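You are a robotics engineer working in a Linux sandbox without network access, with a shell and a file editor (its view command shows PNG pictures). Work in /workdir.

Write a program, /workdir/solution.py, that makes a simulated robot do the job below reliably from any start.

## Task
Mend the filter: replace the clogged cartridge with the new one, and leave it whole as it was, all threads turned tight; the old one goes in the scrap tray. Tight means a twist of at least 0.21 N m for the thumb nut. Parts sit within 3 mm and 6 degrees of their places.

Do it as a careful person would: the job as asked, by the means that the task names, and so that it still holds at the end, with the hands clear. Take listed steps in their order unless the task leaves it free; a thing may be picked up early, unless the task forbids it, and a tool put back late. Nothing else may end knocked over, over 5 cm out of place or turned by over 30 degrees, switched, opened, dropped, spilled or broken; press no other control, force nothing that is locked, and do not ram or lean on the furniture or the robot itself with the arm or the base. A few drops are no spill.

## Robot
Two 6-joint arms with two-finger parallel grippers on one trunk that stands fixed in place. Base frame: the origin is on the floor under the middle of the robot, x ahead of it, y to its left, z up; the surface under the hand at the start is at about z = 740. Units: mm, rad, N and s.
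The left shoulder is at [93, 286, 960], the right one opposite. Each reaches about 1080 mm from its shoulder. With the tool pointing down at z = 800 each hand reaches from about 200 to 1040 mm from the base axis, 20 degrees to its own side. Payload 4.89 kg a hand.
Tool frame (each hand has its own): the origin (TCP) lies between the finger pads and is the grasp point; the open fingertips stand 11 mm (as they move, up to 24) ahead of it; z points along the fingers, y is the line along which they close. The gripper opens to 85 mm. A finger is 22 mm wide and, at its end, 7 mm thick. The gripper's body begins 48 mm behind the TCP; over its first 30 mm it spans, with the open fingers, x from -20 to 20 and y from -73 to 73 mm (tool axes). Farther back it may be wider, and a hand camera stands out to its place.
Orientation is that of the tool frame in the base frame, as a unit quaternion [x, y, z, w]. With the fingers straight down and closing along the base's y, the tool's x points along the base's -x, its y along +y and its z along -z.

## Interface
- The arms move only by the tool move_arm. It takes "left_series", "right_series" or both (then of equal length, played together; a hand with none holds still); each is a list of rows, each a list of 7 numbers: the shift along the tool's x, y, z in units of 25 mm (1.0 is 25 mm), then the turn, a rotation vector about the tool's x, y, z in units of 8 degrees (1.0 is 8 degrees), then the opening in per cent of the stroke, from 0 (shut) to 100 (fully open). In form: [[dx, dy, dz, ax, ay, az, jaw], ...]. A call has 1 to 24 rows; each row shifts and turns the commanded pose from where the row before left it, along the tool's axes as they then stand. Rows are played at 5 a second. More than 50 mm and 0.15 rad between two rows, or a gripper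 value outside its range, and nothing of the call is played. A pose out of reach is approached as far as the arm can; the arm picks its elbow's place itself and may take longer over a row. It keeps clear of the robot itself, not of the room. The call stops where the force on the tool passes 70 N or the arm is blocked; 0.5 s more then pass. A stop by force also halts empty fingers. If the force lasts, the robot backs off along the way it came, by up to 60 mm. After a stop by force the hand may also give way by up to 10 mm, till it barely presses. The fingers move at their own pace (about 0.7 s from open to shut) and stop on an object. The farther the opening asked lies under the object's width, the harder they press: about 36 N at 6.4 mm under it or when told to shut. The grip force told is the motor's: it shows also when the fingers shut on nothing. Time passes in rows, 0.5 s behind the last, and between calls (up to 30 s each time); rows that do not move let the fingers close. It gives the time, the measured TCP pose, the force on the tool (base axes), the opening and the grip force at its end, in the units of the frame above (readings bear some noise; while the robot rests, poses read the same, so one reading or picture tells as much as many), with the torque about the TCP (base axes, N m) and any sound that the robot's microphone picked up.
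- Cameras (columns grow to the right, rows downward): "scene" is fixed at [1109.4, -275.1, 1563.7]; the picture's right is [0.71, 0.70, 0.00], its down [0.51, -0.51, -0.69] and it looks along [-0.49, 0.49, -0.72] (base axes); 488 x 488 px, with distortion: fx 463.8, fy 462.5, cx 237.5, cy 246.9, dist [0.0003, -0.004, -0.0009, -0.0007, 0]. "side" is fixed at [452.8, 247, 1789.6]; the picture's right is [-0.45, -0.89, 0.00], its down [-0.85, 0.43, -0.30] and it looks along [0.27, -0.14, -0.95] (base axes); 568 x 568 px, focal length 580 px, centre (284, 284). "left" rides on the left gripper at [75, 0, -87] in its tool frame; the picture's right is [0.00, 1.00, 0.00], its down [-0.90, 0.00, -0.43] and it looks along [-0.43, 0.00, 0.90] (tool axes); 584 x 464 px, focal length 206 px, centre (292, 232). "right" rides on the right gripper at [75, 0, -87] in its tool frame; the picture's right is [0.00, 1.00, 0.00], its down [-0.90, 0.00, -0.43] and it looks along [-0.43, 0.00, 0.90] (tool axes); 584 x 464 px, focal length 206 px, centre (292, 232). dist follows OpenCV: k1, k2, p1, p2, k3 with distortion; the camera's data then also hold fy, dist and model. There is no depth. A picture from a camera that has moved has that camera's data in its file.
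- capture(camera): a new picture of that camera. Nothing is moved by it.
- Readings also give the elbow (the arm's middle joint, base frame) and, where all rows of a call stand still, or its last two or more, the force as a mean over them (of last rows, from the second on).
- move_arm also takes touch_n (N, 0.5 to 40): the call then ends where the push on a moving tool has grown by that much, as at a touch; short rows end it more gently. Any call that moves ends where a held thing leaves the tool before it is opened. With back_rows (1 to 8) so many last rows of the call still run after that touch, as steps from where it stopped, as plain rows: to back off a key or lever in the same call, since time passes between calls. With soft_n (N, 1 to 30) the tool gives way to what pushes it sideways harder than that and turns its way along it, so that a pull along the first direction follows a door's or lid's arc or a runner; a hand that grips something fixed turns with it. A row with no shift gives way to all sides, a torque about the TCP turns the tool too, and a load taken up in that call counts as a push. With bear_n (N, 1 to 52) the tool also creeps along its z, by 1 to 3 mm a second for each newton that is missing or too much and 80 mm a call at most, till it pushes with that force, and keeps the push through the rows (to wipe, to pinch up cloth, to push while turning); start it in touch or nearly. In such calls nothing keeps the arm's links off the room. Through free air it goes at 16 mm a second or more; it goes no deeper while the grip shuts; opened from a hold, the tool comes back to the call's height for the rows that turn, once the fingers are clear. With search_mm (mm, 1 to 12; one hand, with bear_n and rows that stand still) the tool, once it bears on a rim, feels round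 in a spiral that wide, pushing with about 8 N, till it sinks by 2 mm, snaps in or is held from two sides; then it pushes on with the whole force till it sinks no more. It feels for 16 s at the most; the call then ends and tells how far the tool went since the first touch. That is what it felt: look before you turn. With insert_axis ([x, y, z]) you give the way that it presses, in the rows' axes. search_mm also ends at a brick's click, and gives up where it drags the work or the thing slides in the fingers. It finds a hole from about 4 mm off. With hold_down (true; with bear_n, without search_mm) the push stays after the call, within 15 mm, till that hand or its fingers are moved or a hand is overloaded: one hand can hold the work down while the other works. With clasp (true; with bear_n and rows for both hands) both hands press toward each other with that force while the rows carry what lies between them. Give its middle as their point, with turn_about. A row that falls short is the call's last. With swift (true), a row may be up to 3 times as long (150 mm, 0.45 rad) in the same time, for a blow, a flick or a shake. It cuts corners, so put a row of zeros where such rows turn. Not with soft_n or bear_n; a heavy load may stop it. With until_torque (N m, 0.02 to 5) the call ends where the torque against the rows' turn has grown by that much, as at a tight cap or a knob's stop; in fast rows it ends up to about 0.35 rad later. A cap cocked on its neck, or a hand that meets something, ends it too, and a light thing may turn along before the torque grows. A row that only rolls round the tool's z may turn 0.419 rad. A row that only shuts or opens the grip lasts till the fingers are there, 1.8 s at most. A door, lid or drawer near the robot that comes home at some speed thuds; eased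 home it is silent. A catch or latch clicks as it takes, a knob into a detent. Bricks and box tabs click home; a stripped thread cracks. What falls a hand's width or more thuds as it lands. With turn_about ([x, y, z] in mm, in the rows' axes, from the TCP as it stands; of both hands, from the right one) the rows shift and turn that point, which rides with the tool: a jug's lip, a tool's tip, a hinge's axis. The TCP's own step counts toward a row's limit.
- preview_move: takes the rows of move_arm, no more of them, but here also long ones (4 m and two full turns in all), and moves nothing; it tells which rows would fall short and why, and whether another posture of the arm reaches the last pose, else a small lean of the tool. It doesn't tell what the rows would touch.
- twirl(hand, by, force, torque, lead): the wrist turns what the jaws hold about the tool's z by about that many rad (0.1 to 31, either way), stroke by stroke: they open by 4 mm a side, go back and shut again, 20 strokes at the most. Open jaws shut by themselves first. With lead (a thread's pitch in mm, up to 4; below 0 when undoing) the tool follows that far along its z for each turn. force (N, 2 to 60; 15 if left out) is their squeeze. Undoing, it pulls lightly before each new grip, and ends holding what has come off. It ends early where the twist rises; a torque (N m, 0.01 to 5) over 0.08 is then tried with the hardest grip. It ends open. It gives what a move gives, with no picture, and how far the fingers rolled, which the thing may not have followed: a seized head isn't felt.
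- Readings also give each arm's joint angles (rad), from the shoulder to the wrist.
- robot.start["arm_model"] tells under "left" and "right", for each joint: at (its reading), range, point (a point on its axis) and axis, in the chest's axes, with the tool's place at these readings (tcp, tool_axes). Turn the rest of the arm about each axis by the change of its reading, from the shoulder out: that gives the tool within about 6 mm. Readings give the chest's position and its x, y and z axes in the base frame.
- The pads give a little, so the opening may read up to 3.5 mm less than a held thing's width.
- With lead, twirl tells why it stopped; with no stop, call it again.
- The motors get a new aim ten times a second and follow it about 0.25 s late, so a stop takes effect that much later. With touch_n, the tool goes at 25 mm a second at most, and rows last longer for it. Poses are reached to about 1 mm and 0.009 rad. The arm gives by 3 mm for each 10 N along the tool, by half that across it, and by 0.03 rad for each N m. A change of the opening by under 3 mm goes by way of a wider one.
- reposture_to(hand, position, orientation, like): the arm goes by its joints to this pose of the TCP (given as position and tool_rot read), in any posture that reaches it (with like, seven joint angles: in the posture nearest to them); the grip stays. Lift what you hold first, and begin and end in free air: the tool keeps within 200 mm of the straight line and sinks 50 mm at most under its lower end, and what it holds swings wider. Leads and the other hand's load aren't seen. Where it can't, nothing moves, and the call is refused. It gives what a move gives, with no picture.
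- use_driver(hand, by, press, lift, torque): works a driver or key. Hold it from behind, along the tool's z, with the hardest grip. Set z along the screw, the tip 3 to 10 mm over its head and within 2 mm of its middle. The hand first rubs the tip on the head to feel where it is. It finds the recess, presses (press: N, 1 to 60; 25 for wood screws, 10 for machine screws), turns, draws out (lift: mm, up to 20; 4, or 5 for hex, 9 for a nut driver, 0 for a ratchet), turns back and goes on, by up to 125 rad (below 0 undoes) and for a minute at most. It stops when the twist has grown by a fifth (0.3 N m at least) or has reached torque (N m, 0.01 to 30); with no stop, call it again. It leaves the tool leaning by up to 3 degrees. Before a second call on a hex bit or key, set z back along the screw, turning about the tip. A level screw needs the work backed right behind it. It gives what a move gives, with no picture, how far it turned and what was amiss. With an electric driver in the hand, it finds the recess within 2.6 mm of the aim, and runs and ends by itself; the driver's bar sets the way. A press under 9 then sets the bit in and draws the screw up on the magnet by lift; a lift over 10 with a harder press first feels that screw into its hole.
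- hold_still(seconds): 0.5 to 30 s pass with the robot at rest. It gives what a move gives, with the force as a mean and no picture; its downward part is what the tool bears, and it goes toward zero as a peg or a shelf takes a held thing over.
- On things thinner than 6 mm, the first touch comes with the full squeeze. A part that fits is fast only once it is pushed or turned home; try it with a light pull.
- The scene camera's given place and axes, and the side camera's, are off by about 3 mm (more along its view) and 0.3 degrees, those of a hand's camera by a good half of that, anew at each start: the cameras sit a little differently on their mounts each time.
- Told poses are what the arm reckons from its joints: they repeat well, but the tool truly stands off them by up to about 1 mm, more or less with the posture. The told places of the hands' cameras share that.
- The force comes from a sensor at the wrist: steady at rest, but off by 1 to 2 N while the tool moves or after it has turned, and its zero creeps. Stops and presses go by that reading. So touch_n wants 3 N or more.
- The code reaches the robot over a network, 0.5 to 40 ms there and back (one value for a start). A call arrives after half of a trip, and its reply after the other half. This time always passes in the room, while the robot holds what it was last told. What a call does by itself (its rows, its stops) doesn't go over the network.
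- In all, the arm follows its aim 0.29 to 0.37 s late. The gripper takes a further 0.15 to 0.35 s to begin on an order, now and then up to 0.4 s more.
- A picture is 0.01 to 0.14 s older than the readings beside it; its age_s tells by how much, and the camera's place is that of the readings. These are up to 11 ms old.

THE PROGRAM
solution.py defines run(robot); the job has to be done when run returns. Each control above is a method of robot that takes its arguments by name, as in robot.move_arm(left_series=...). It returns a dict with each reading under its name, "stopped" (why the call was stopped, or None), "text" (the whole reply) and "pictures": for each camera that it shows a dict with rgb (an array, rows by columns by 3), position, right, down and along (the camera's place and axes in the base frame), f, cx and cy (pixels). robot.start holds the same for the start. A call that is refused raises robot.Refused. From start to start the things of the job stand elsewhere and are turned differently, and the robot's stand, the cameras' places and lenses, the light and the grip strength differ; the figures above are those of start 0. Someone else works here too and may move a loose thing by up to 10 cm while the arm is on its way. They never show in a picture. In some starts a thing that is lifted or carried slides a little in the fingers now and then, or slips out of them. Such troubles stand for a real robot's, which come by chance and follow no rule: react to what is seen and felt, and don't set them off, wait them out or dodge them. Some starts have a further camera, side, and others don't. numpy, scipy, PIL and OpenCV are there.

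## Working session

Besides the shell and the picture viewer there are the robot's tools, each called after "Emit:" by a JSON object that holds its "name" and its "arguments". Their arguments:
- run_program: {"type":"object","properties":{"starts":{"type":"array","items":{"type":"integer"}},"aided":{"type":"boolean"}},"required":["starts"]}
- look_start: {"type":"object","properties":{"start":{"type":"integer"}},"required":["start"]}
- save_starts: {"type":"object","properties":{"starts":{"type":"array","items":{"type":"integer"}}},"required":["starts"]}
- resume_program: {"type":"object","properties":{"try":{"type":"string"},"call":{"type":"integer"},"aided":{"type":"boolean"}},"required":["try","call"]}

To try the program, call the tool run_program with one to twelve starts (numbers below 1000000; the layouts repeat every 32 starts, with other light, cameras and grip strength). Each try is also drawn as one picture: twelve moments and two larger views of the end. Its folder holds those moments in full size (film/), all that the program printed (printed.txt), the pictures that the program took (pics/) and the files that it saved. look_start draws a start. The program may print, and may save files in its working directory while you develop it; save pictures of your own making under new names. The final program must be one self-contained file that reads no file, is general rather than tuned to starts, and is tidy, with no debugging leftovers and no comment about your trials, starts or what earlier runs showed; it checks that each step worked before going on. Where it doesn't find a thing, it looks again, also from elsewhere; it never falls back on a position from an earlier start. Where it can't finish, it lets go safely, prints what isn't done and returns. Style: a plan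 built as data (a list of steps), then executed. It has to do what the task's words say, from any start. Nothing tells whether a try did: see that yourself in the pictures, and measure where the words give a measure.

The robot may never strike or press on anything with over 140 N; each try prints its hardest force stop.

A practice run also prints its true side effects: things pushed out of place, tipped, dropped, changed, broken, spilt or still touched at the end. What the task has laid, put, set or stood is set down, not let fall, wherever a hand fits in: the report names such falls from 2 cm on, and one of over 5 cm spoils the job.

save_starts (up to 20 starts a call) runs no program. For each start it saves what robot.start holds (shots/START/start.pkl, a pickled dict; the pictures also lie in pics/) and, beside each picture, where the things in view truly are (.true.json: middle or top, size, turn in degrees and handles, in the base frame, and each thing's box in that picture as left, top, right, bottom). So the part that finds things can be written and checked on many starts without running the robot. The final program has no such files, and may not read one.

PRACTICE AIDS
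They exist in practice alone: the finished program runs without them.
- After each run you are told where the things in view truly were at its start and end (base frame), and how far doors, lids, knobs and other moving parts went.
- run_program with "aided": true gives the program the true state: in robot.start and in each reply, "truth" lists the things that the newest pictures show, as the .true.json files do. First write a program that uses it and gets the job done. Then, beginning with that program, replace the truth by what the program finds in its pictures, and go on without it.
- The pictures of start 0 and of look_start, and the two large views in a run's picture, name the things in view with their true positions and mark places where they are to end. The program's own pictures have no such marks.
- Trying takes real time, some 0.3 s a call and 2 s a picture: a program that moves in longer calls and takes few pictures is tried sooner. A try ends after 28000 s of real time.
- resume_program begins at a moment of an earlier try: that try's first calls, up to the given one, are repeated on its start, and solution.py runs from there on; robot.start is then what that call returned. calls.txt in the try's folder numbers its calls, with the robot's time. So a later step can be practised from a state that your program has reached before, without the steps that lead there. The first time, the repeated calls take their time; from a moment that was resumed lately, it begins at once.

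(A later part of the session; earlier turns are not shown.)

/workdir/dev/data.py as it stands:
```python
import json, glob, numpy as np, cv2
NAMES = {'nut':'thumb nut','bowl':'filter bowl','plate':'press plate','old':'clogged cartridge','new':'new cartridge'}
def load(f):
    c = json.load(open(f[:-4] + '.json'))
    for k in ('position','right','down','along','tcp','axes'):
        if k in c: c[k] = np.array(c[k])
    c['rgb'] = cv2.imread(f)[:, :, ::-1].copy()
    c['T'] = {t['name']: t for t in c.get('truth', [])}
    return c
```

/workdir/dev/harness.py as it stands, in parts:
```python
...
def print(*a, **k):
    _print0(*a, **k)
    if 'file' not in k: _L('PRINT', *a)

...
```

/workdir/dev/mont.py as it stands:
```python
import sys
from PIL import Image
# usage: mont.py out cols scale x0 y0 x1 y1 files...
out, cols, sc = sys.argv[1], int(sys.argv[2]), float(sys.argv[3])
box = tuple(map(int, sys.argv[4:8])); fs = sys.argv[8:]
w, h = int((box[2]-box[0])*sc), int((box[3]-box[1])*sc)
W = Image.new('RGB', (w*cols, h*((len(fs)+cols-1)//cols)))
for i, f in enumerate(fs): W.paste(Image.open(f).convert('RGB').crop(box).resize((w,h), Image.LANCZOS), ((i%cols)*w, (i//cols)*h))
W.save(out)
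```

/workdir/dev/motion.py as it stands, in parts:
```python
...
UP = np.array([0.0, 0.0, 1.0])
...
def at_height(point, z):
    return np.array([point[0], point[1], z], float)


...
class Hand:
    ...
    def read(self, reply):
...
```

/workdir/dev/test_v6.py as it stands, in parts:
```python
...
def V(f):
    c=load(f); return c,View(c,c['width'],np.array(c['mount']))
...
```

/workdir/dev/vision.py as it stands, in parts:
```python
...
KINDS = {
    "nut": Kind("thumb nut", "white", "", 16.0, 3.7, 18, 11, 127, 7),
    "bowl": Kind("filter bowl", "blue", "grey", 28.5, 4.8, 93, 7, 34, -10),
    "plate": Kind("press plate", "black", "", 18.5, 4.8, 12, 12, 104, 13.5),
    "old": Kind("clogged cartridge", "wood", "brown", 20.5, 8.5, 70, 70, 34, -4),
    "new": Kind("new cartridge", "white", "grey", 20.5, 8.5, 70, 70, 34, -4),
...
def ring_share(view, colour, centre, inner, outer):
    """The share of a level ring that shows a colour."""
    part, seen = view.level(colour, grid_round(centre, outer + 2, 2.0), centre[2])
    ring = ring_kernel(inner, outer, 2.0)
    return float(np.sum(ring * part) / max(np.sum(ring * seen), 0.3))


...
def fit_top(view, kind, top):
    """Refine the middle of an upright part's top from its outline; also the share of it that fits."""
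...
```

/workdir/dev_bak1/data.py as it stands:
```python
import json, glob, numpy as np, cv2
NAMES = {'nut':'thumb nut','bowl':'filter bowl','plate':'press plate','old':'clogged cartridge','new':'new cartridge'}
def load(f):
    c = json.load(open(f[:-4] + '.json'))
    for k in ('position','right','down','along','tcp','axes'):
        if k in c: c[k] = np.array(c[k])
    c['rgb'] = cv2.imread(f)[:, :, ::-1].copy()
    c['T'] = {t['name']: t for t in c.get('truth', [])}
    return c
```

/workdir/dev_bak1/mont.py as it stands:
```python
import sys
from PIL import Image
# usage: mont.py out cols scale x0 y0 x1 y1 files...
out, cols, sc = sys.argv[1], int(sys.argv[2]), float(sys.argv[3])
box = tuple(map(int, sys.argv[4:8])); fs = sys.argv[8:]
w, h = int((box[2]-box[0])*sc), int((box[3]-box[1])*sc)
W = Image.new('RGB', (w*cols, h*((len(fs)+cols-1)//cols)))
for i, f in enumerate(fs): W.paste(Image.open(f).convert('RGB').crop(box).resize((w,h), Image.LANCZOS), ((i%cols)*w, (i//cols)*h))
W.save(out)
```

Emit:
{"name": "run_program", "arguments": {"starts": [96,98,101,102,104,107,110,113], "aided": true}}

```text
start 96: the program ran to its end; ended at 1148 s after 561 calls; force stops 0; side effects: none; picture: runs/017_start96/film.png
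truly, at the start (base frame, mm): new cartridge middle [730.0, 32.0, 775.0], turned 153.0 degrees; press plate middle [810.0, 200.0, 850.0], turned -90.0 degrees; filter bowl middle [810.0, 200.0, 820.0], turned -90.0 degrees; thumb nut middle [810.0, 200.0, 876.0], turned -90.0 degrees; clogged cartridge middle [810.0, 200.0, 809.0], turned -90.0 degrees; scrap top [621.0, 23.0, 744.0], turned -89.0 degrees; scrap tray middle [621.0, 23.0, 755.0], turned -89.0 degrees
truly, at the end (base frame, mm): new cartridge middle [810.0, 200.0, 809.0], turned 73.0 degrees; press plate middle [809.0, 200.0, 850.0], turned -90.0 degrees; filter bowl middle [721.0, 430.0, 787.0], turned 151.0 degrees; thumb nut middle [620.0, 359.0, 749.0], turned -90.0 degrees; clogged cartridge middle [623.0, 20.0, 779.0], turned -37.0 degrees; scrap top [621.0, 23.0, 744.0], turned -89.0 degrees
[forced straight drop of bowl] put the filter bowl aside: the filter bowl slipped out of the fingers
put the filter bowl aside: the filter bowl is nowhere to be seen
put the filter bowl aside: the filter bowl is nowhere to be seen
[forced tilt drop of old] put the clogged cartridge in the scrap tray: the clogged cartridge slipped out of the fingers
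put the clogged cartridge in the scrap tray: the clogged cartridge wasn't between the fingers
[forced tilt drop of new] put the new cartridge on the filter: the new cartridge slipped out of the fingers
put the new cartridge on the filter: the hand didn't get to [650. 240. 971.]: None
[forced straight drop of new] put the new cartridge on the filter: the new cartridge slipped out of the fingers
[forced tilt drop of bowl] put the filter bowl on the filter: the filter bowl slipped out of the fingers
put the filter bowl on the filter: the hand didn't get to [795. 430. 933.]: None
put the filter bowl on the filter: the hand didn't get to [795. 430. 933.]: None
put the filter bowl on the filter: the hand didn't get to [795. 430. 933.]: None
put the filter bowl on the filter: the hand didn't get to [795. 430. 933.]: None
put the filter bowl on the filter: the hand didn't get to [795. 430. 933.]: None
put the filter bowl on the filter: the hand didn't get to [795. 430. 933.]: None
put the filter bowl on the filter: the hand didn't get to [795. 430. 933.]: None
Not done: put the filter bowl on the filter; put the thumb nut on the filter; turn the thumb nut tight

start 98: the program ran to its end; ended at 1094 s after 539 calls; force stops 0; side effects: none; picture: runs/017_start98/film.png
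truly, at the start (base frame, mm): new cartridge middle [833.0, 41.0, 775.0], turned -167.0 degrees; filter bowl middle [810.0, 250.0, 820.0], turned -90.0 degrees; thumb nut middle [810.0, 250.0, 876.0], turned -90.0 degrees; clogged cartridge middle [810.0, 250.0, 809.0], turned -90.0 degrees; scrap top [705.0, 89.0, 744.0], turned 170.0 degrees
truly, at the end (base frame, mm): new cartridge middle [833.0, 41.0, 775.0], turned -167.0 degrees; press plate middle [810.0, 250.0, 850.0], turned -90.0 degrees; filter bowl middle [810.0, 250.0, 821.0], turned -91.0 degrees; thumb nut middle [609.0, 360.0, 749.0], turned -90.0 degrees; clogged cartridge middle [810.0, 250.0, 809.0], turned -90.0 degrees; scrap top [705.0, 89.0, 744.0], turned 170.0 degrees
[forced straight drop of bowl] put the filter bowl aside: the filter bowl slipped out of the fingers
put the filter bowl aside: the filter bowl is nowhere to be seen
put the filter bowl aside: the filter bowl is nowhere to be seen
put the filter bowl aside: the filter bowl is nowhere to be seen
put the filter bowl aside: the filter bowl is nowhere to be seen
put the filter bowl aside: the filter bowl is nowhere to be seen
put the filter bowl aside: the filter bowl is nowhere to be seen
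put the filter bowl aside: the filter bowl is nowhere to be seen
Not done: put the filter bowl aside; put the press plate aside; put the clogged cartridge in the scrap tray; put the new cartridge on the filter; put the press plate on the filter; put the filter bowl on the filter; put the thumb nut on the filter; turn the thumb nut tight

start 101: the program ran to its end; ended at 1025 s after 444 calls; force stops 0; side effects: none; picture: runs/017_start101/film.png
truly, at the start (base frame, mm): new cartridge middle [768.0, 277.0, 775.0], turned 3.0 degrees; filter bowl middle [860.0, 200.0, 820.0], turned -90.0 degrees; thumb nut middle [860.0, 200.0, 876.0], turned -90.0 degrees; clogged cartridge middle [860.0, 200.0, 809.0], turned -90.0 degrees; scrap top [797.0, -69.0, 744.0], turned -99.0 degrees
truly, at the end (base frame, mm): new cartridge middle [860.0, 200.0, 809.0], turned 121.0 degrees; press plate middle [859.0, 200.0, 850.0], turned -90.0 degrees; filter bowl middle [860.0, 200.0, 820.0], turned -90.0 degrees; thumb nut middle [860.0, 200.0, 876.0], turned -117.0 degrees; clogged cartridge middle [798.0, -70.0, 779.0], turned 0.0 degrees; scrap top [797.0, -69.0, 744.0], turned -99.0 degrees
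[forced straight drop of bowl] put the filter bowl aside: the filter bowl slipped out of the fingers
[forced straight drop of old] put the clogged cartridge in the scrap tray: the clogged cartridge slipped out of the fingers
put the clogged cartridge in the scrap tray: the clogged cartridge doesn't sit in the fingers as expected
put the clogged cartridge in the scrap tray: the clogged cartridge doesn't sit in the fingers as expected
put the clogged cartridge in the scrap tray: the clogged cartridge doesn't sit in the fingers as expected
put the new cartridge on the filter: the new cartridge isn't where it was
[forced tilt drop of new] put the new cartridge on the filter: the new cartridge slipped out of the fingers
[forced straight drop of new] put the new cartridge on the filter: the new cartridge slipped out of the fingers
put the filter bowl on the filter: the filter bowl slipped out of the fingers
search; The filter is mended.

start 102: the program ran to its end; ended at 987 s after 436 calls; force stops 0; side effects: none; picture: runs/017_start102/film.png
truly, at the start (base frame, mm): new cartridge middle [901.0, 121.0, 775.0], turned 173.0 degrees; press plate middle [810.0, 200.0, 850.0], turned -90.0 degrees; filter bowl middle [810.0, 200.0, 820.0], turned -90.0 degrees; thumb nut middle [810.0, 200.0, 876.0], turned -90.0 degrees; clogged cartridge middle [810.0, 200.0, 809.0], turned -90.0 degrees; scrap top [743.0, -30.0, 744.0], turned -61.0 degrees; scrap tray middle [743.0, -30.0, 755.0], turned -61.0 degrees
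truly, at the end (base frame, mm): new cartridge middle [901.0, 121.0, 775.0], turned 173.0 degrees; press plate middle [810.0, 200.0, 850.0], turned -90.0 degrees; filter bowl middle [810.0, 200.0, 821.0], turned -90.0 degrees; thumb nut middle [620.0, 349.0, 749.0], turned -89.0 degrees; clogged cartridge middle [810.0, 200.0, 809.0], turned -90.0 degrees; scrap top [743.0, -30.0, 744.0], turned -61.0 degrees
[forced straight drop of bowl] put the filter bowl aside: the filter bowl slipped out of the fingers
put the filter bowl aside: the camera doesn't get over [1134.  352.]
put the filter bowl aside: the filter bowl is nowhere to be seen
put the filter bowl aside: the camera doesn't get over [1134.  354.]
put the filter bowl aside: the filter bowl is nowhere to be seen
put the filter bowl aside: the hand didn't get to [ 735. -100. 1053.]: None
put the filter bowl aside: the filter bowl is nowhere to be seen
put the filter bowl aside: the hand didn't get to [950. 324. 933.]: None
Not done: put the filter bowl aside; put the press plate aside; put the clogged cartridge in the scrap tray; put the new cartridge on the filter; put the press plate on the filter; put the filter bowl on the filter; put the thumb nut on the filter; turn the thumb nut tight

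start 104: the program ran to its end; ended at 1063 s after 533 calls; force stops 0; side effects: none; picture: runs/017_start104/film.png
truly, at the start (base frame, mm): new cartridge middle [654.0, 31.0, 775.0], turned 69.0 degrees; filter bowl middle [760.0, 150.0, 820.0], turned -90.0 degrees; thumb nut middle [760.0, 150.0, 876.0], turned -90.0 degrees; clogged cartridge middle [760.0, 150.0, 809.0], turned -90.0 degrees; scrap top [729.0, -169.0, 744.0], turned -57.0 degrees; scrap tray middle [729.0, -169.0, 755.0], turned -57.0 degrees
truly, at the end (base frame, mm): new cartridge middle [654.0, 31.0, 775.0], turned 69.0 degrees; press plate middle [760.0, 150.0, 850.0], turned -90.0 degrees; filter bowl middle [760.0, 149.0, 821.0], turned -89.0 degrees; thumb nut middle [579.0, 310.0, 749.0], turned -91.0 degrees; clogged cartridge middle [760.0, 150.0, 809.0], turned -90.0 degrees; scrap top [729.0, -169.0, 744.0], turned -57.0 degrees
[forced straight drop of bowl] put the filter bowl aside: the filter bowl slipped out of the fingers
put the filter bowl aside: the filter bowl is nowhere to be seen
put the filter bowl aside: the filter bowl is nowhere to be seen
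put the filter bowl aside: the filter bowl is nowhere to be seen
put the filter bowl aside: the hand didn't get to [ 396. -157. 1054.]: None
put the filter bowl aside: the filter bowl is nowhere to be seen
put the filter bowl aside: the filter bowl is nowhere to be seen
put the filter bowl aside: the filter bowl is nowhere to be seen
Not done: put the filter bowl aside; put the press plate aside; put the clogged cartridge in the scrap tray; put the new cartridge on the filter; put the press plate on the filter; put the filter bowl on the filter; put the thumb nut on the filter; turn the thumb nut tight

start 107: the program ran to its end; ended at 486 s after 183 calls; force stops 0; side effects: none; picture: runs/017_start107/film.png
truly, at the start (base frame, mm): new cartridge middle [883.0, 37.0, 775.0], turned -70.0 degrees; press plate middle [760.0, 150.0, 850.0], turned -90.0 degrees; filter bowl middle [760.0, 150.0, 820.0], turned -90.0 degrees; thumb nut middle [760.0, 150.0, 876.0], turned -90.0 degrees; clogged cartridge middle [760.0, 150.0, 809.0], turned -90.0 degrees; scrap top [606.0, -7.0, 744.0], turned -87.0 degrees; scrap tray middle [606.0, -7.0, 755.0], turned -87.0 degrees
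truly, at the end (base frame, mm): new cartridge middle [883.0, 37.0, 775.0], turned -70.0 degrees; press plate middle [760.0, 150.0, 850.0], turned -90.0 degrees; filter bowl middle [760.0, 150.0, 821.0], turned -92.0 degrees; thumb nut middle [579.0, 299.0, 749.0], turned -89.0 degrees; clogged cartridge middle [760.0, 150.0, 809.0], turned -90.0 degrees; scrap top [606.0, -7.0, 744.0], turned -87.0 degrees
[forced straight drop of bowl] put the filter bowl aside: the filter bowl slipped out of the fingers
put the filter bowl aside: the filter bowl wasn't between the fingers
put the filter bowl aside: the hand didn't get to [ 450. -378.  933.]: None
put the filter bowl aside: the hand didn't get to [ 450. -378.  933.]: None
put the filter bowl aside: the hand didn't get to [ 450. -378.  933.]: None
put the filter bowl aside: the hand didn't get to [ 450. -378.  933.]: None
put the filter bowl aside: the hand didn't get to [ 450. -378.  933.]: None
put the filter bowl aside: the hand didn't get to [ 450. -378.  933.]: None
Not done: put the filter bowl aside; put the press plate aside; put the clogged cartridge in the scrap tray; put the new cartridge on the filter; put the press plate on the filter; put the filter bowl on the filter; put the thumb nut on the filter; turn the thumb nut tight

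start 110: the program ran to its end; ended at 932 s after 498 calls; force stops 0; side effects: none; picture: runs/017_start110/film.png
truly, at the start (base frame, mm): new cartridge middle [905.0, 50.0, 775.0], turned 11.0 degrees; press plate middle [810.0, 100.0, 850.0], turned -90.0 degrees; filter bowl middle [810.0, 100.0, 820.0], turned -90.0 degrees; thumb nut middle [810.0, 100.0, 876.0], turned -90.0 degrees; clogged cartridge middle [810.0, 100.0, 809.0], turned -90.0 degrees; scrap top [646.0, 34.0, 744.0], turned 15.0 degrees; scrap tray middle [646.0, 34.0, 755.0], turned 15.0 degrees
truly, at the end (base frame, mm): new cartridge middle [905.0, 50.0, 775.0], turned 11.0 degrees; press plate middle [810.0, 100.0, 850.0], turned -90.0 degrees; filter bowl middle [692.0, 16.0, 790.0], turned 64.0 degrees; thumb nut middle [620.0, 250.0, 749.0], turned -90.0 degrees; clogged cartridge middle [810.0, 100.0, 809.0], turned -90.0 degrees; scrap top [647.0, 34.0, 744.0], turned 15.0 degrees
[forced tilt drop of bowl] put the filter bowl aside: the filter bowl slipped out of the fingers
put the filter bowl aside: the filter bowl is nowhere to be seen
put the filter bowl aside: the filter bowl is nowhere to be seen
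put the filter bowl aside: the filter bowl is nowhere to be seen
put the filter bowl aside: the hand has no way to right the filter bowl
put the filter bowl aside: the hand has no way to right the filter bowl
put the filter bowl aside: the hand has no way to right the filter bowl
put the filter bowl aside: the hand has no way to right the filter bowl
Not done: put the filter bowl aside; put the press plate aside; put the clogged cartridge in the scrap tray; put the new cartridge on the filter; put the press plate on the filter; put the filter bowl on the filter; put the thumb nut on the filter; turn the thumb nut tight

start 113: the program ran to its end; ended at 1144 s after 568 calls; force stops 0; side effects: none; picture: runs/017_start113/film.png
truly, at the start (base frame, mm): new cartridge middle [857.0, 94.0, 775.0], turned 152.0 degrees; press plate middle [760.0, 200.0, 850.0], turned -90.0 degrees; filter bowl middle [760.0, 200.0, 820.0], turned -90.0 degrees; thumb nut middle [760.0, 200.0, 876.0], turned -90.0 degrees; clogged cartridge middle [760.0, 200.0, 809.0], turned -90.0 degrees; scrap top [617.0, 60.0, 744.0], turned 65.0 degrees
truly, at the end (base frame, mm): new cartridge middle [857.0, 94.0, 775.0], turned 152.0 degrees; press plate middle [760.0, 200.0, 850.0], turned -90.0 degrees; filter bowl middle [760.0, 199.0, 821.0], turned -91.0 degrees; thumb nut middle [580.0, 350.0, 749.0], turned -89.0 degrees; clogged cartridge middle [760.0, 200.0, 809.0], turned -90.0 degrees; scrap top [617.0, 60.0, 744.0], turned 65.0 degrees
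[forced straight drop of bowl] put the filter bowl aside: the filter bowl slipped out of the fingers
put the filter bowl aside: the filter bowl is nowhere to be seen
put the filter bowl aside: the filter bowl is nowhere to be seen
put the filter bowl aside: the filter bowl is nowhere to be seen
put the filter bowl aside: the filter bowl is nowhere to be seen
put the filter bowl aside: the filter bowl is nowhere to be seen
put the filter bowl aside: the filter bowl is nowhere to be seen
put the filter bowl aside: the filter bowl is nowhere to be seen
Not done: put the filter bowl aside; put the press plate aside; put the clogged cartridge in the scrap tray; put the new cartridge on the filter; put the press plate on the filter; put the filter bowl on the filter; put the thumb nut on the filter; turn the thumb nut tight
```

```bash
cd /workdir; for s in 98 102 107; do echo == $s; grep -n "forced straight drop of bowl" -B3 -A12 runs/017_start$s/log.txt | cut -c1-220 | head -24; done
```

```text
== 98
27-[ 308.5] shift nut table  -> None
28-[ 308.5]  choose_grip bowl [810.2 250.  866.8] table  -> [0. 0.]
29-[ 320.2]  look v016 l [810.7 250.5 857.1] [0. 0.] bowl w56.8 slide 1.0 err [ 0.2 -0.5 -1.7] tilt 0
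30:[ 327.9]  PRINT [forced straight drop of bowl]
31-[ 327.9] PRINT put the filter bowl aside: the filter bowl slipped out of the fingers
32-[ 332.9]   look v017 l [885.1 249.8 933.3] [0. 0.] 
33-[ 332.9]  find_on_rod bowl  -> None
34-[ 334.9]  look v018 l [885.8 251.  933.1] [0. 0.] 
35-[ 334.9]  spot bowl [810.2 250.9 739.8]  -> None
36-[ 337.4]  look v019 l [ 884.8  251.7 1052.3] [0. 0.] 
37-[ 337.4]  spot bowl [810.2 250.9 739.8]  -> None
38-[ 339.4]  look v020 l [ 884.6  250.3 1052.2] [0. 0.] 
39-[ 339.4]  spot_fallen bowl [810.2 250.9 739.8] 200  -> None
40-[ 343.2]  look v021 l [ 789.7  440.2 1052.3] [0. 0.] 
41-[ 346.9]  look v022 l [ 874.2  264.  1053. ] [0. 0.] 
42-[ 350.8]  look v023 l [ 790.5   59.6 1052.4] [0. 0.] 
== 102
26-[ 299.7] shift nut table  -> None
27-[ 299.7]  choose_grip bowl [810.1 199.9 866.9] table  -> [0. 0.]
28-[ 310.7]  look v016 l [810.4 200.1 857.7] [0. 0.] bowl w56.9 slide 0.2 err [ 0.1  0.1 -0.9] tilt 0
29:[ 317.6]  PRINT [forced straight drop of bowl]
30-[ 317.6] PRINT put the filter bowl aside: the filter bowl slipped out of the fingers
31-[ 321.8]   look v017 l [885.4 199.6 932.9] [0. 0.] 
32-[ 321.8]  find_on_rod bowl  -> None
33-[ 323.6]  look v018 l [884.9 200.4 932.8] [0. 0.] 
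34-[ 323.6]  spot bowl [809.8 200.1 739.9]  -> None
35-[ 326.1]  look v019 l [ 884.9  201.  1053.3] [0. 0.] 
36-[ 326.1]  spot bowl [809.8 200.1 739.9]  -> None
37-[ 328.0]  look v020 l [ 884.3  200.4 1053.1] [0. 0.] 
38-[ 328.0]  spot_fallen bowl [809.8 200.1 739.9] 200  -> None
39-[ 331.7]  look v021 l [ 790.2  390.  1052.3] [0. 0.] 
40-[ 334.4]  look v022 l [ 874.6  216.  1053.7] [0. 0.] 
41-[ 337.2]  look v023 l [ 789.8   10.3 1054.1] [0. 0.] 
== 107
26-[ 301.8] shift nut table  -> None
27-[ 301.8]  choose_grip bowl [760.1 149.7 867.3] table  -> [0. 0.]
28-[ 310.2]  look v016 l [760.3 149.4 857.5] [0. 0.] bowl w57.0 slide 1.0 err [ 0.1 -0.7 -1.2] tilt 0
29:[ 317.1]  PRINT [forced straight drop of bowl]
30-[ 317.1] PRINT put the filter bowl aside: the filter bowl slipped out of the fingers
31-[ 321.5]   look v017 l [835.2 149.4 933.2] [0. 0.] 
32-[ 321.5]  find_on_rod bowl  -> None
33-[ 323.4]  look v018 l [835.1 149.4 933.1] [0. 0.] 
34-[ 323.4]  spot bowl [759.9 149.3 740.3]  -> None
35-[ 326.0]  look v019 l [ 834.7  148.9 1052.9] [0. 0.] 
36-[ 326.0]  spot bowl [759.9 149.3 740.3]  -> None
37-[ 328.0]  look v020 l [ 834.7  148.9 1052.9] [0. 0.] 
38-[ 328.0]  spot_fallen bowl [759.9 149.3 740.3] 200  -> (array([952.4,  96.8]), array([-1. ,  0.1, -0. ]))
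39-[ 334.7]  look v021 l [ 871.6  160.  1053.8] [135.   0.] 
40-[ 334.7]  spot_fallen bowl [952.4  96.8] 200  -> None
41-[ 341.2]  look v022 l [ 741.   339.3 1053.9] [0. 0.] 
```

```bash
cd /workdir; grep -n "forced tilt drop of old" -A150 runs/017_start96/log.txt | cut -c1-230 | grep -v "^[0-9]*-\[ *[0-9.]*\]  *spot" | head -120
```

```text
160:[ 704.1]   PRINT [forced tilt drop of old]
161-[ 704.1] PRINT put the clogged cartridge in the scrap tray: the clogged cartridge slipped out of the fingers
162-[ 709.9]   look v081 l [ 695.6   19.8 1052.7] [0. 0.] 
163-[ 709.9]  look_in_tray  -> (array([621. ,  19.6]), False)
164-[ 709.9]   find_on_rod old  -> None
165-[ 718.4]   look v082 l [761.5 190.5 932.5] [0. 0.] 
167-[ 721.1]   look v083 l [ 760.9  190.5 1053.1] [0. 0.] 
169-[ 723.2]   look v084 l [ 760.8  190.5 1053.1] [0. 0.] 
172-[ 723.2]   plan_turn old [683.4 200.2] [ 0.6 -0.8 -0. ]  -> ((array([675.8, 210.7, 769.1]), np.float64(-0.942477796076938), np.float64(0.3490658503988659)), (array([700. , 459.6, 788.1]), np.float64(2.0943951023931953), np.flo
173-[ 739.1]   TRUE moved clogged cartridge [680. 198. 761.] [655. 282. 761.] tilt 90
174-[ 742.9] PRINT put the clogged cartridge in the scrap tray: the clogged cartridge wasn't between the fingers
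175-[ 748.9]   look v085 l [ 695.8   19.4 1052.8] [0. 0.] 
176-[ 748.9]  look_in_tray  -> (array([621. ,  19.6]), False)
177-[ 748.9]   find_on_rod old  -> None
178-[ 758.4]   look v086 l [758.7 199.8 933.7] [0. 0.] 
180-[ 761.8]   look v087 l [ 759.1  200.6 1052.9] [0. 0.] 
182-[ 763.9]   look v088 l [ 759.1  200.5 1052.9] [0. 0.] 
184-[ 766.6]   look v089 l [ 738.3  285.2 1052.6] [0. 0.] 
187-[ 766.6]   plan_turn old [663.4 280.2] [-0. -1. -0.]  -> ((array([663.4, 267.2, 769.1]), np.float64(1.5707963267948963), np.float64(0.3490658503988659)), (array([700. , 459.6, 788.1]), np.float64(2.0943951023931953), np.float6
188-[ 785.5]   TRUE moved clogged cartridge [655. 282. 761.] [663. 283. 761.] tilt 90
189-[ 804.7]   release lost  -> None
190-[ 810.5]   look v090 l [776.1 459.3 933.4] [0. 0.] 
192-[ 812.6]   look v091 l [779.3 451.8 932.4] [0. 0.] 
197-[ 812.6]   choose_grip old [704.  453.2 810.1] tray  -> [0. 0.]
198-[ 823.7]   look v092 l [703.7 452.8 806.3] [0. 0.] old w41.2 slide -1.0 err [-1.  -0.2  1.1] tilt 180
199-[ 829.0]   look v093 l [703.8 452.9 965.7] [0. 0.] old w41.2 slide -1.0 err [-0.9 -0.1  1.5] tilt 180
200-[ 833.3]   look v094 l [620.5  19.9 966.4] [0. 0.] old w41.2 slide -1.2 err [-1.2 -0.1  1.5] tilt 180
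201-[ 843.0]    look v095 l [621.3  19.6 810.3] [ 0. -0.] old w41.2 slide -1.0 err [-1.4 -0.4  1.1] tilt 180
202-[ 843.0]   sink [621.   19.6 814.1]  -> 1.000173641200604
203-[ 846.6]   release tray  -> None
204-[ 846.6]  shift old tray  -> None
205-[ 849.1]   look v096 l [ 694.7   19.3 1052.9] [0. 0.] 
206-[ 849.1]  look_in_tray  -> (array([621. ,  19.6]), True)
207-[ 849.1] scrap old  -> None
208-[ 857.2]  look v097 l [805.2  31.6 933. ] [0. 0.] 
210-[ 857.2]  choose_grip new [729.6  31.2 810.1] rod  -> [0. 0.]
211-[ 864.4]  look v098 l [729.5  30.8 848.7] [0. 0.] 
212-[ 870.1]  look v099 l [729.9  31.  806.2] [0. 0.] new w40.5 slide 0.0 err [-0.2 -0.   0.1] tilt 0
213-[ 875.4]  look v100 l [729.4  31.1 967.5] [0. 0.] new w40.5 slide 0.2 err [0.3 0.1 0.1] tilt 0
214-[ 890.2]  PRINT [forced tilt drop of new]
215-[ 890.2] PRINT put the new cartridge on the filter: the new cartridge slipped out of the fingers
216-[ 891.1]  find_on_rod new  -> None
217-[ 894.7]  look v101 l [804.3  31.6 932.7] [0. 0.] 
219-[ 897.4]  look v102 l [ 804.5   31.3 1052.9] [0. 0.] 
221-[ 899.5]  look v103 l [ 804.5   31.2 1052.9] [0. 0.] 
224-[ 899.5]  plan_turn new [727.  39.] [-0.8 -0.6 -0. ]  -> ((array([737.5,  46.6, 769.1]), np.float64(-2.5132741228718345), np.float64(0.3490658503988659)), (array([650. , 239.6, 788.1]), np.float64(-2.0943951023931953), np.floa
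225-[ 926.0] PRINT put the new cartridge on the filter: the hand didn't get to [650. 240. 971.]: None
226-[ 939.4] release lost  -> None
227-[ 940.5]  find_on_rod new  -> None
228-[ 947.2]  look v104 l [729.9 225.1 933.7] [0. 0.] 
231-[ 947.2]  choose_grip new [656.  226.8 810.1] rod  -> [0. 0.]
232-[ 955.0]  look v105 l [656.  227.  848.6] [0. 0.] 
233-[ 960.5]  look v106 l [656.3 227.  806.6] [0. 0.] new w41.5 slide -0.2 err [ 0.2 -0.   0.4] tilt 180
234-[ 968.2]  PRINT [forced straight drop of new]
235-[ 968.2] PRINT put the new cartridge on the filter: the new cartridge slipped out of the fingers
236-[ 969.1]  find_on_rod new  -> None
237-[ 972.0]  look v107 l [730.5 226.7 932.5] [0. 0.] 
239-[ 974.0]  look v108 l [732.9 213.7 932.7] [0. 0.] 
242-[ 974.0]  choose_grip new [658.2 213.8 810.1] rod  -> [0. 0.]
243-[ 981.2]  look v109 l [658.3 213.8 848.4] [0. 0.] 
244-[ 986.9]  look v110 l [658.4 213.9 806.4] [0. 0.] new w41.5 slide -0.8 err [ 0.3 -0.1  0.9] tilt 180
245-[ 992.2]  look v111 l [658.  213.9 966.1] [0. 0.] new w41.5 slide 0.8 err [-0.1 -0.1  0.1] tilt 180
246-[ 994.9]  look v112 l [810.1 198.7 966.9] [0. 0.] new w41.5 slide 0.2 err [ 0.  -0.3  0.4] tilt 180
247-[1005.1]   look v113 l [810.3 199.4 840.7] [-0. -0.] new w41.5 slide 0.2 err [ 0.2 -0.6  0.2] tilt 180
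248-[1005.1]  sink [810.  199.6 844.1] 0.0  -> 0.05023439936530849
249-[1008.3]  release rod  -> None
250-[1008.3] shift new rod  -> None
251-[1011.5]  look v114 l [904.  429.7 933. ] [0. 0.] 
253-[1011.5]  choose_grip plate [830.8 429.7 752.1] rod  -> [0. 0.]
254-[1021.6]  look v115 l [830.9 429.6 789.8] [0. 0.] 
255-[1027.6]  look v116 l [830.4 430.3 765.5] [0. 0.] plate w36.8 slide 1.0 err [ 0.6 -0.7 -0.9] tilt 0
256-[1032.9]  look v117 l [830.  430.5 926.9] [0. 0.] plate w36.8 slide 0.0 err [ 0.2 -0.5 -0.5] tilt 0
257-[1036.0]  look v118 l [809.9 199.7 926.9] [0. 0.] plate w36.8 slide 1.5 err [ 0.1 -0.3 -2. ] tilt 0
258-[1042.4]   look v119 l [810.  199.5 869.2] [0. 0.] plate w36.8 slide 0.8 err [ 1.2 -0.5 -1. ] tilt 0
259-[1042.4]  sink [810.  199.6 856.1] 0.0  -> -1.050497771499522
260-[1045.2]  release rod  -> None
261-[1045.2] shift plate rod  -> None
262-[1047.8]  look v120 l [816.2 350.4 933.2] [0. 0.] 
264-[1047.8]  choose_grip bowl [740.9 350.6 833.1] rod  -> [0. 0.]
265-[1053.9]  look v121 l [740.5 351.2 871.1] [0. 0.] 
266-[1059.9]  look v122 l [741.1 350.2 823.3] [0. 0.] bowl w56.8 slide 0.8 err [-0.2 -0.8 -1.2] tilt 0
267-[1065.2]  look v123 l [741.2 350.5 984.6] [0. 0.] bowl w56.8 slide 0.8 err [-0.1 -0.5 -0.9] tilt 0
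268-[1078.5]  PRINT [forced tilt drop of bowl]
269-[1078.5] PRINT put the filter bowl on the filter: the filter bowl slipped out of the fingers
270-[1079.5]  find_on_rod bowl  -> None
271-[1084.4]  look v124 l [815.5 350.3 933.3] [0. 0.] 
273-[1087.1]  look v125 l [ 816.7  350.  1052.6] [0. 0.] 
275-[1089.2]  look v126 l [ 816.1  350.7 1052.5] [0. 0.] 
277-[1092.0]  look v127 l [ 838.7  357.9 1053.1] [0. 0.] 
280-[1092.0]  plan_turn bowl [761.1 355.5] [ 1.   0.3 -0. ]  -> ((array([737.8, 347.9, 769.1]), np.float64(0.31415926535897915), np.float64(0.3490658503988659)), (array([720. , 429.6, 811.1]), np.float64(-2.0943951023931953), np.f
281-[1131.2]  release lost  -> None
282-[1132.3] PRINT put the filter bowl on the filter: the hand didn't get to [795. 430. 933.]: None
283-[1133.2]  find_on_rod bowl  -> None
284-[1134.2] PRINT put the filter bowl on the filter: the hand didn't get to [795. 430. 933.]: None
285-[1135.1]  find_on_rod bowl  -> None
286-[1136.0] PRINT put the filter bowl on the filter: the hand didn't get to [795. 430. 933.]: None
287-[1136.9]  find_on_rod bowl  -> None
288-[1137.8] PRINT put the filter bowl on the filter: the hand didn't get to [795. 430. 933.]: None
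289-[1138.8]  find_on_rod bowl  -> None
290-[1139.7] PRINT put the filter bowl on the filter: the hand didn't get to [795. 430. 933.]: None
291-[1140.6]  find_on_rod bowl  -> None
292-[1141.5] PRINT put the filter bowl on the filter: the hand didn't get to [795. 430. 933.]: None
293-[1142.5]  find_on_rod bowl  -> None
294-[1143.4] PRINT put the filter bowl on the filter: the hand didn't get to [795. 430. 933.]: None
295-[1147.7] PRINT Not done: put the filter bowl on the filter; put the thumb nut on the filter; turn the thumb nut tight
```

```bash
cd /workdir; tail -42 runs/017_start96/calls.txt | cut -c1-330; grep -n "left_joint\|shortfall\|short" runs/017_start96/calls.txt | head -5; python3 -c "
import pickle;s=pickle.load(open('shots/0/start.pkl','rb'));m=s['arm_model']['left'];print(m['range']);print(m['at']);print(m['axis']);print(m['point'])"
```

```text
520 1078.5 s move_arm
521 1079.5 s move_arm
522 1081.8 s move_arm
523 1083.4 s move_arm
524 1084.4 s hold_still
525 1084.5 s capture
526 1086.0 s move_arm
527 1087.1 s hold_still
528 1087.1 s capture
529 1088.1 s move_arm
530 1089.2 s hold_still
531 1089.2 s capture
532 1090.9 s move_arm
533 1092.0 s hold_still
534 1092.0 s capture
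535 1094.4 s move_arm
536 1100.2 s move_arm
537 1107.2 s move_arm
538 1109.4 s move_arm
539 1111.9 s move_arm
540 1117.4 s move_arm
541 1125.0 s move_arm
542 1127.7 s move_arm
543 1129.2 s move_arm
544 1131.2 s move_arm
545 1132.3 s move_arm
546 1133.2 s move_arm
547 1134.2 s move_arm
548 1135.1 s move_arm
549 1136.0 s move_arm
550 1136.9 s move_arm
551 1137.8 s move_arm
552 1138.8 s move_arm
553 1139.7 s move_arm
554 1140.6 s move_arm
555 1141.5 s move_arm
556 1142.5 s move_arm
557 1143.4 s move_arm
558 1144.3 s move_arm
559 1145.2 s move_arm
560 1146.8 s move_arm
561 1147.7 s move_arm
[[-2.96706, 2.96706], [-1.65806, 1.95477], [0.0, 0.0], [0.03491, 2.86234], [-1.15192, 4.76475], [-2.96706, 2.96706], [-3.05433, 3.05433]]
[-0.23963, 0.13212, 0.0, 1.4481, 1.58057, 1.5708, -0.23946]
[[0.0, 0.0, -1.0], [-0.2373, 0.9714, 0.0], [0.0, 0.0, 0.0], [-0.2373, 0.9714, 0.0], [0.2373, -0.9714, 0.0], [0.9714, 0.2373, 0.0002], [-0.0002, 0.0, 1.0]]
[[60.0, 420.0, 0.0], [92.8, 285.9, 0.0], [92.8, 285.9, 0.0], [116.1, 426.5, 421.3], [496.8, 519.5, 417.6], [527.0, 396.1, 417.6], [624.2, 419.9, 317.6]]
```

```bash
cd /workdir; cat > /tmp/t.py <<'E'
import sys; sys.argv=['x']
exec(open('/workdir/dev/test_v6.py').read())
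for d in ('98','102','104','107','113','96'):
    c,view=V(f'runs/017_start{d}/v017.png'); rod=np.array(load(f'runs/017_start{d}/v012.png')['T']['filter bowl']['centre'][:2]); k=KINDS['bowl']
    seated=at_height(rod,867); print(d,c['T']['filter bowl']['centre'],c['T']['filter bowl']['tilt'])
    for rise in range(0,45,6):
        top,good=fit_top(view,k,seated+rise*UP); print('  ',rise,top,round(good,2),round(ring_share(view,'blue',top,k.hole+3,k.radius-2),2))
E
python3 /tmp/t.py; python3 dev/mont.py /tmp/m.png 3 2.2 170 20 410 240 runs/017_start{98,102,104,107,113,96}/v017.png
```

```text
98 [810.0, 250.0, 821.0] 0
   0 [810.2 249.2 867. ] 0.44 1.0
   6 [810.4 249.3 873. ] 0.44 1.0
   12 [809.1 251.8 879. ] 0.35 0.97
   18 [809.7 250.  885. ] 0.28 0.95
   24 [810.3 249.8 891. ] 0.19 0.91
   30 [810.1 248.9 897. ] 0.2 0.87
   36 [810.4 250.3 903. ] 0.27 0.83
   42 [810.1 250.3 909. ] 0.27 0.79
102 [810.0, 200.0, 821.0] 0
   0 [810.1 199.7 867. ] 0.48 1.0
   6 [810.1 200.3 873. ] 0.43 1.0
   12 [809.9 201.  879. ] 0.0 0.98
   18 [810.4 199.9 885. ] 0.22 0.95
   24 [809.8 201.8 891. ] 0.2 0.9
   30 [809.6 199.9 897. ] 0.31 0.86
   36 [810.2 200.  903. ] 0.32 0.83
   42 [810. 200. 909.] 0.24 0.75
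104 [760.0, 149.0, 821.0] 0
   0 [759.8 150.  867. ] 0.47 1.0
   6 [760. 150. 873.] 0.47 1.0
   12 [758.7 151.5 879. ] 0.39 0.98
   18 [759.8 149.9 885. ] 0.25 0.95
   24 [760.5 149.6 891. ] 0.16 0.91
   30 [760.7 150.3 897. ] 0.0 0.86
   36 [760.  150.3 903. ] 0.3 0.83
   42 [760.1 150.2 909. ] 0.27 0.78
107 [760.0, 150.0, 821.0] 0
   0 [760.3 150.  867. ] 0.46 1.0
   6 [760.6 150.  873. ] 0.46 1.0
   12 [759.4 150.8 879. ] 0.4 0.97
   18 [760.4 149.9 885. ] 0.3 0.96
   24 [760.  151.2 891. ] 0.2 0.92
   30 [759.8 151.3 897. ] 0.24 0.87
   36 [760.5 149.2 903. ] 0.3 0.83
   42 [760.  149.4 909. ] 0.29 0.79
113 [760.0, 199.0, 821.0] 0
   0 [759.5 199.6 867. ] 0.48 1.0
   6 [759.8 199.6 873. ] 0.48 1.0
   12 [760.  202.4 879. ] 0.38 0.98
   18 [760.5 200.1 885. ] 0.29 0.95
   24 [759.9 200.  891. ] 0.19 0.91
   30 [760.1 200.  897. ] 0.0 0.87
   36 [759.5 200.1 903. ] 0.31 0.84
   42 [760.1 200.  909. ] 0.33 0.79
96 [810.0, 200.0, 821.0] 0
   0 [809.8 199.7 867. ] 0.5 1.0
   6 [810.1 199.7 873. ] 0.5 1.0
   12 [809.3 201.8 879. ] 0.4 0.97
   18 [809.8 201.1 885. ] 0.0 0.95
   24 [810.4 201.3 891. ] 0.23 0.91
   30 [811.  199.1 897. ] 0.25 0.86
   36 [810.1 199.1 903. ] 0.28 0.82
   42 [809.6 199.9 909. ] 0.22 0.78
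```

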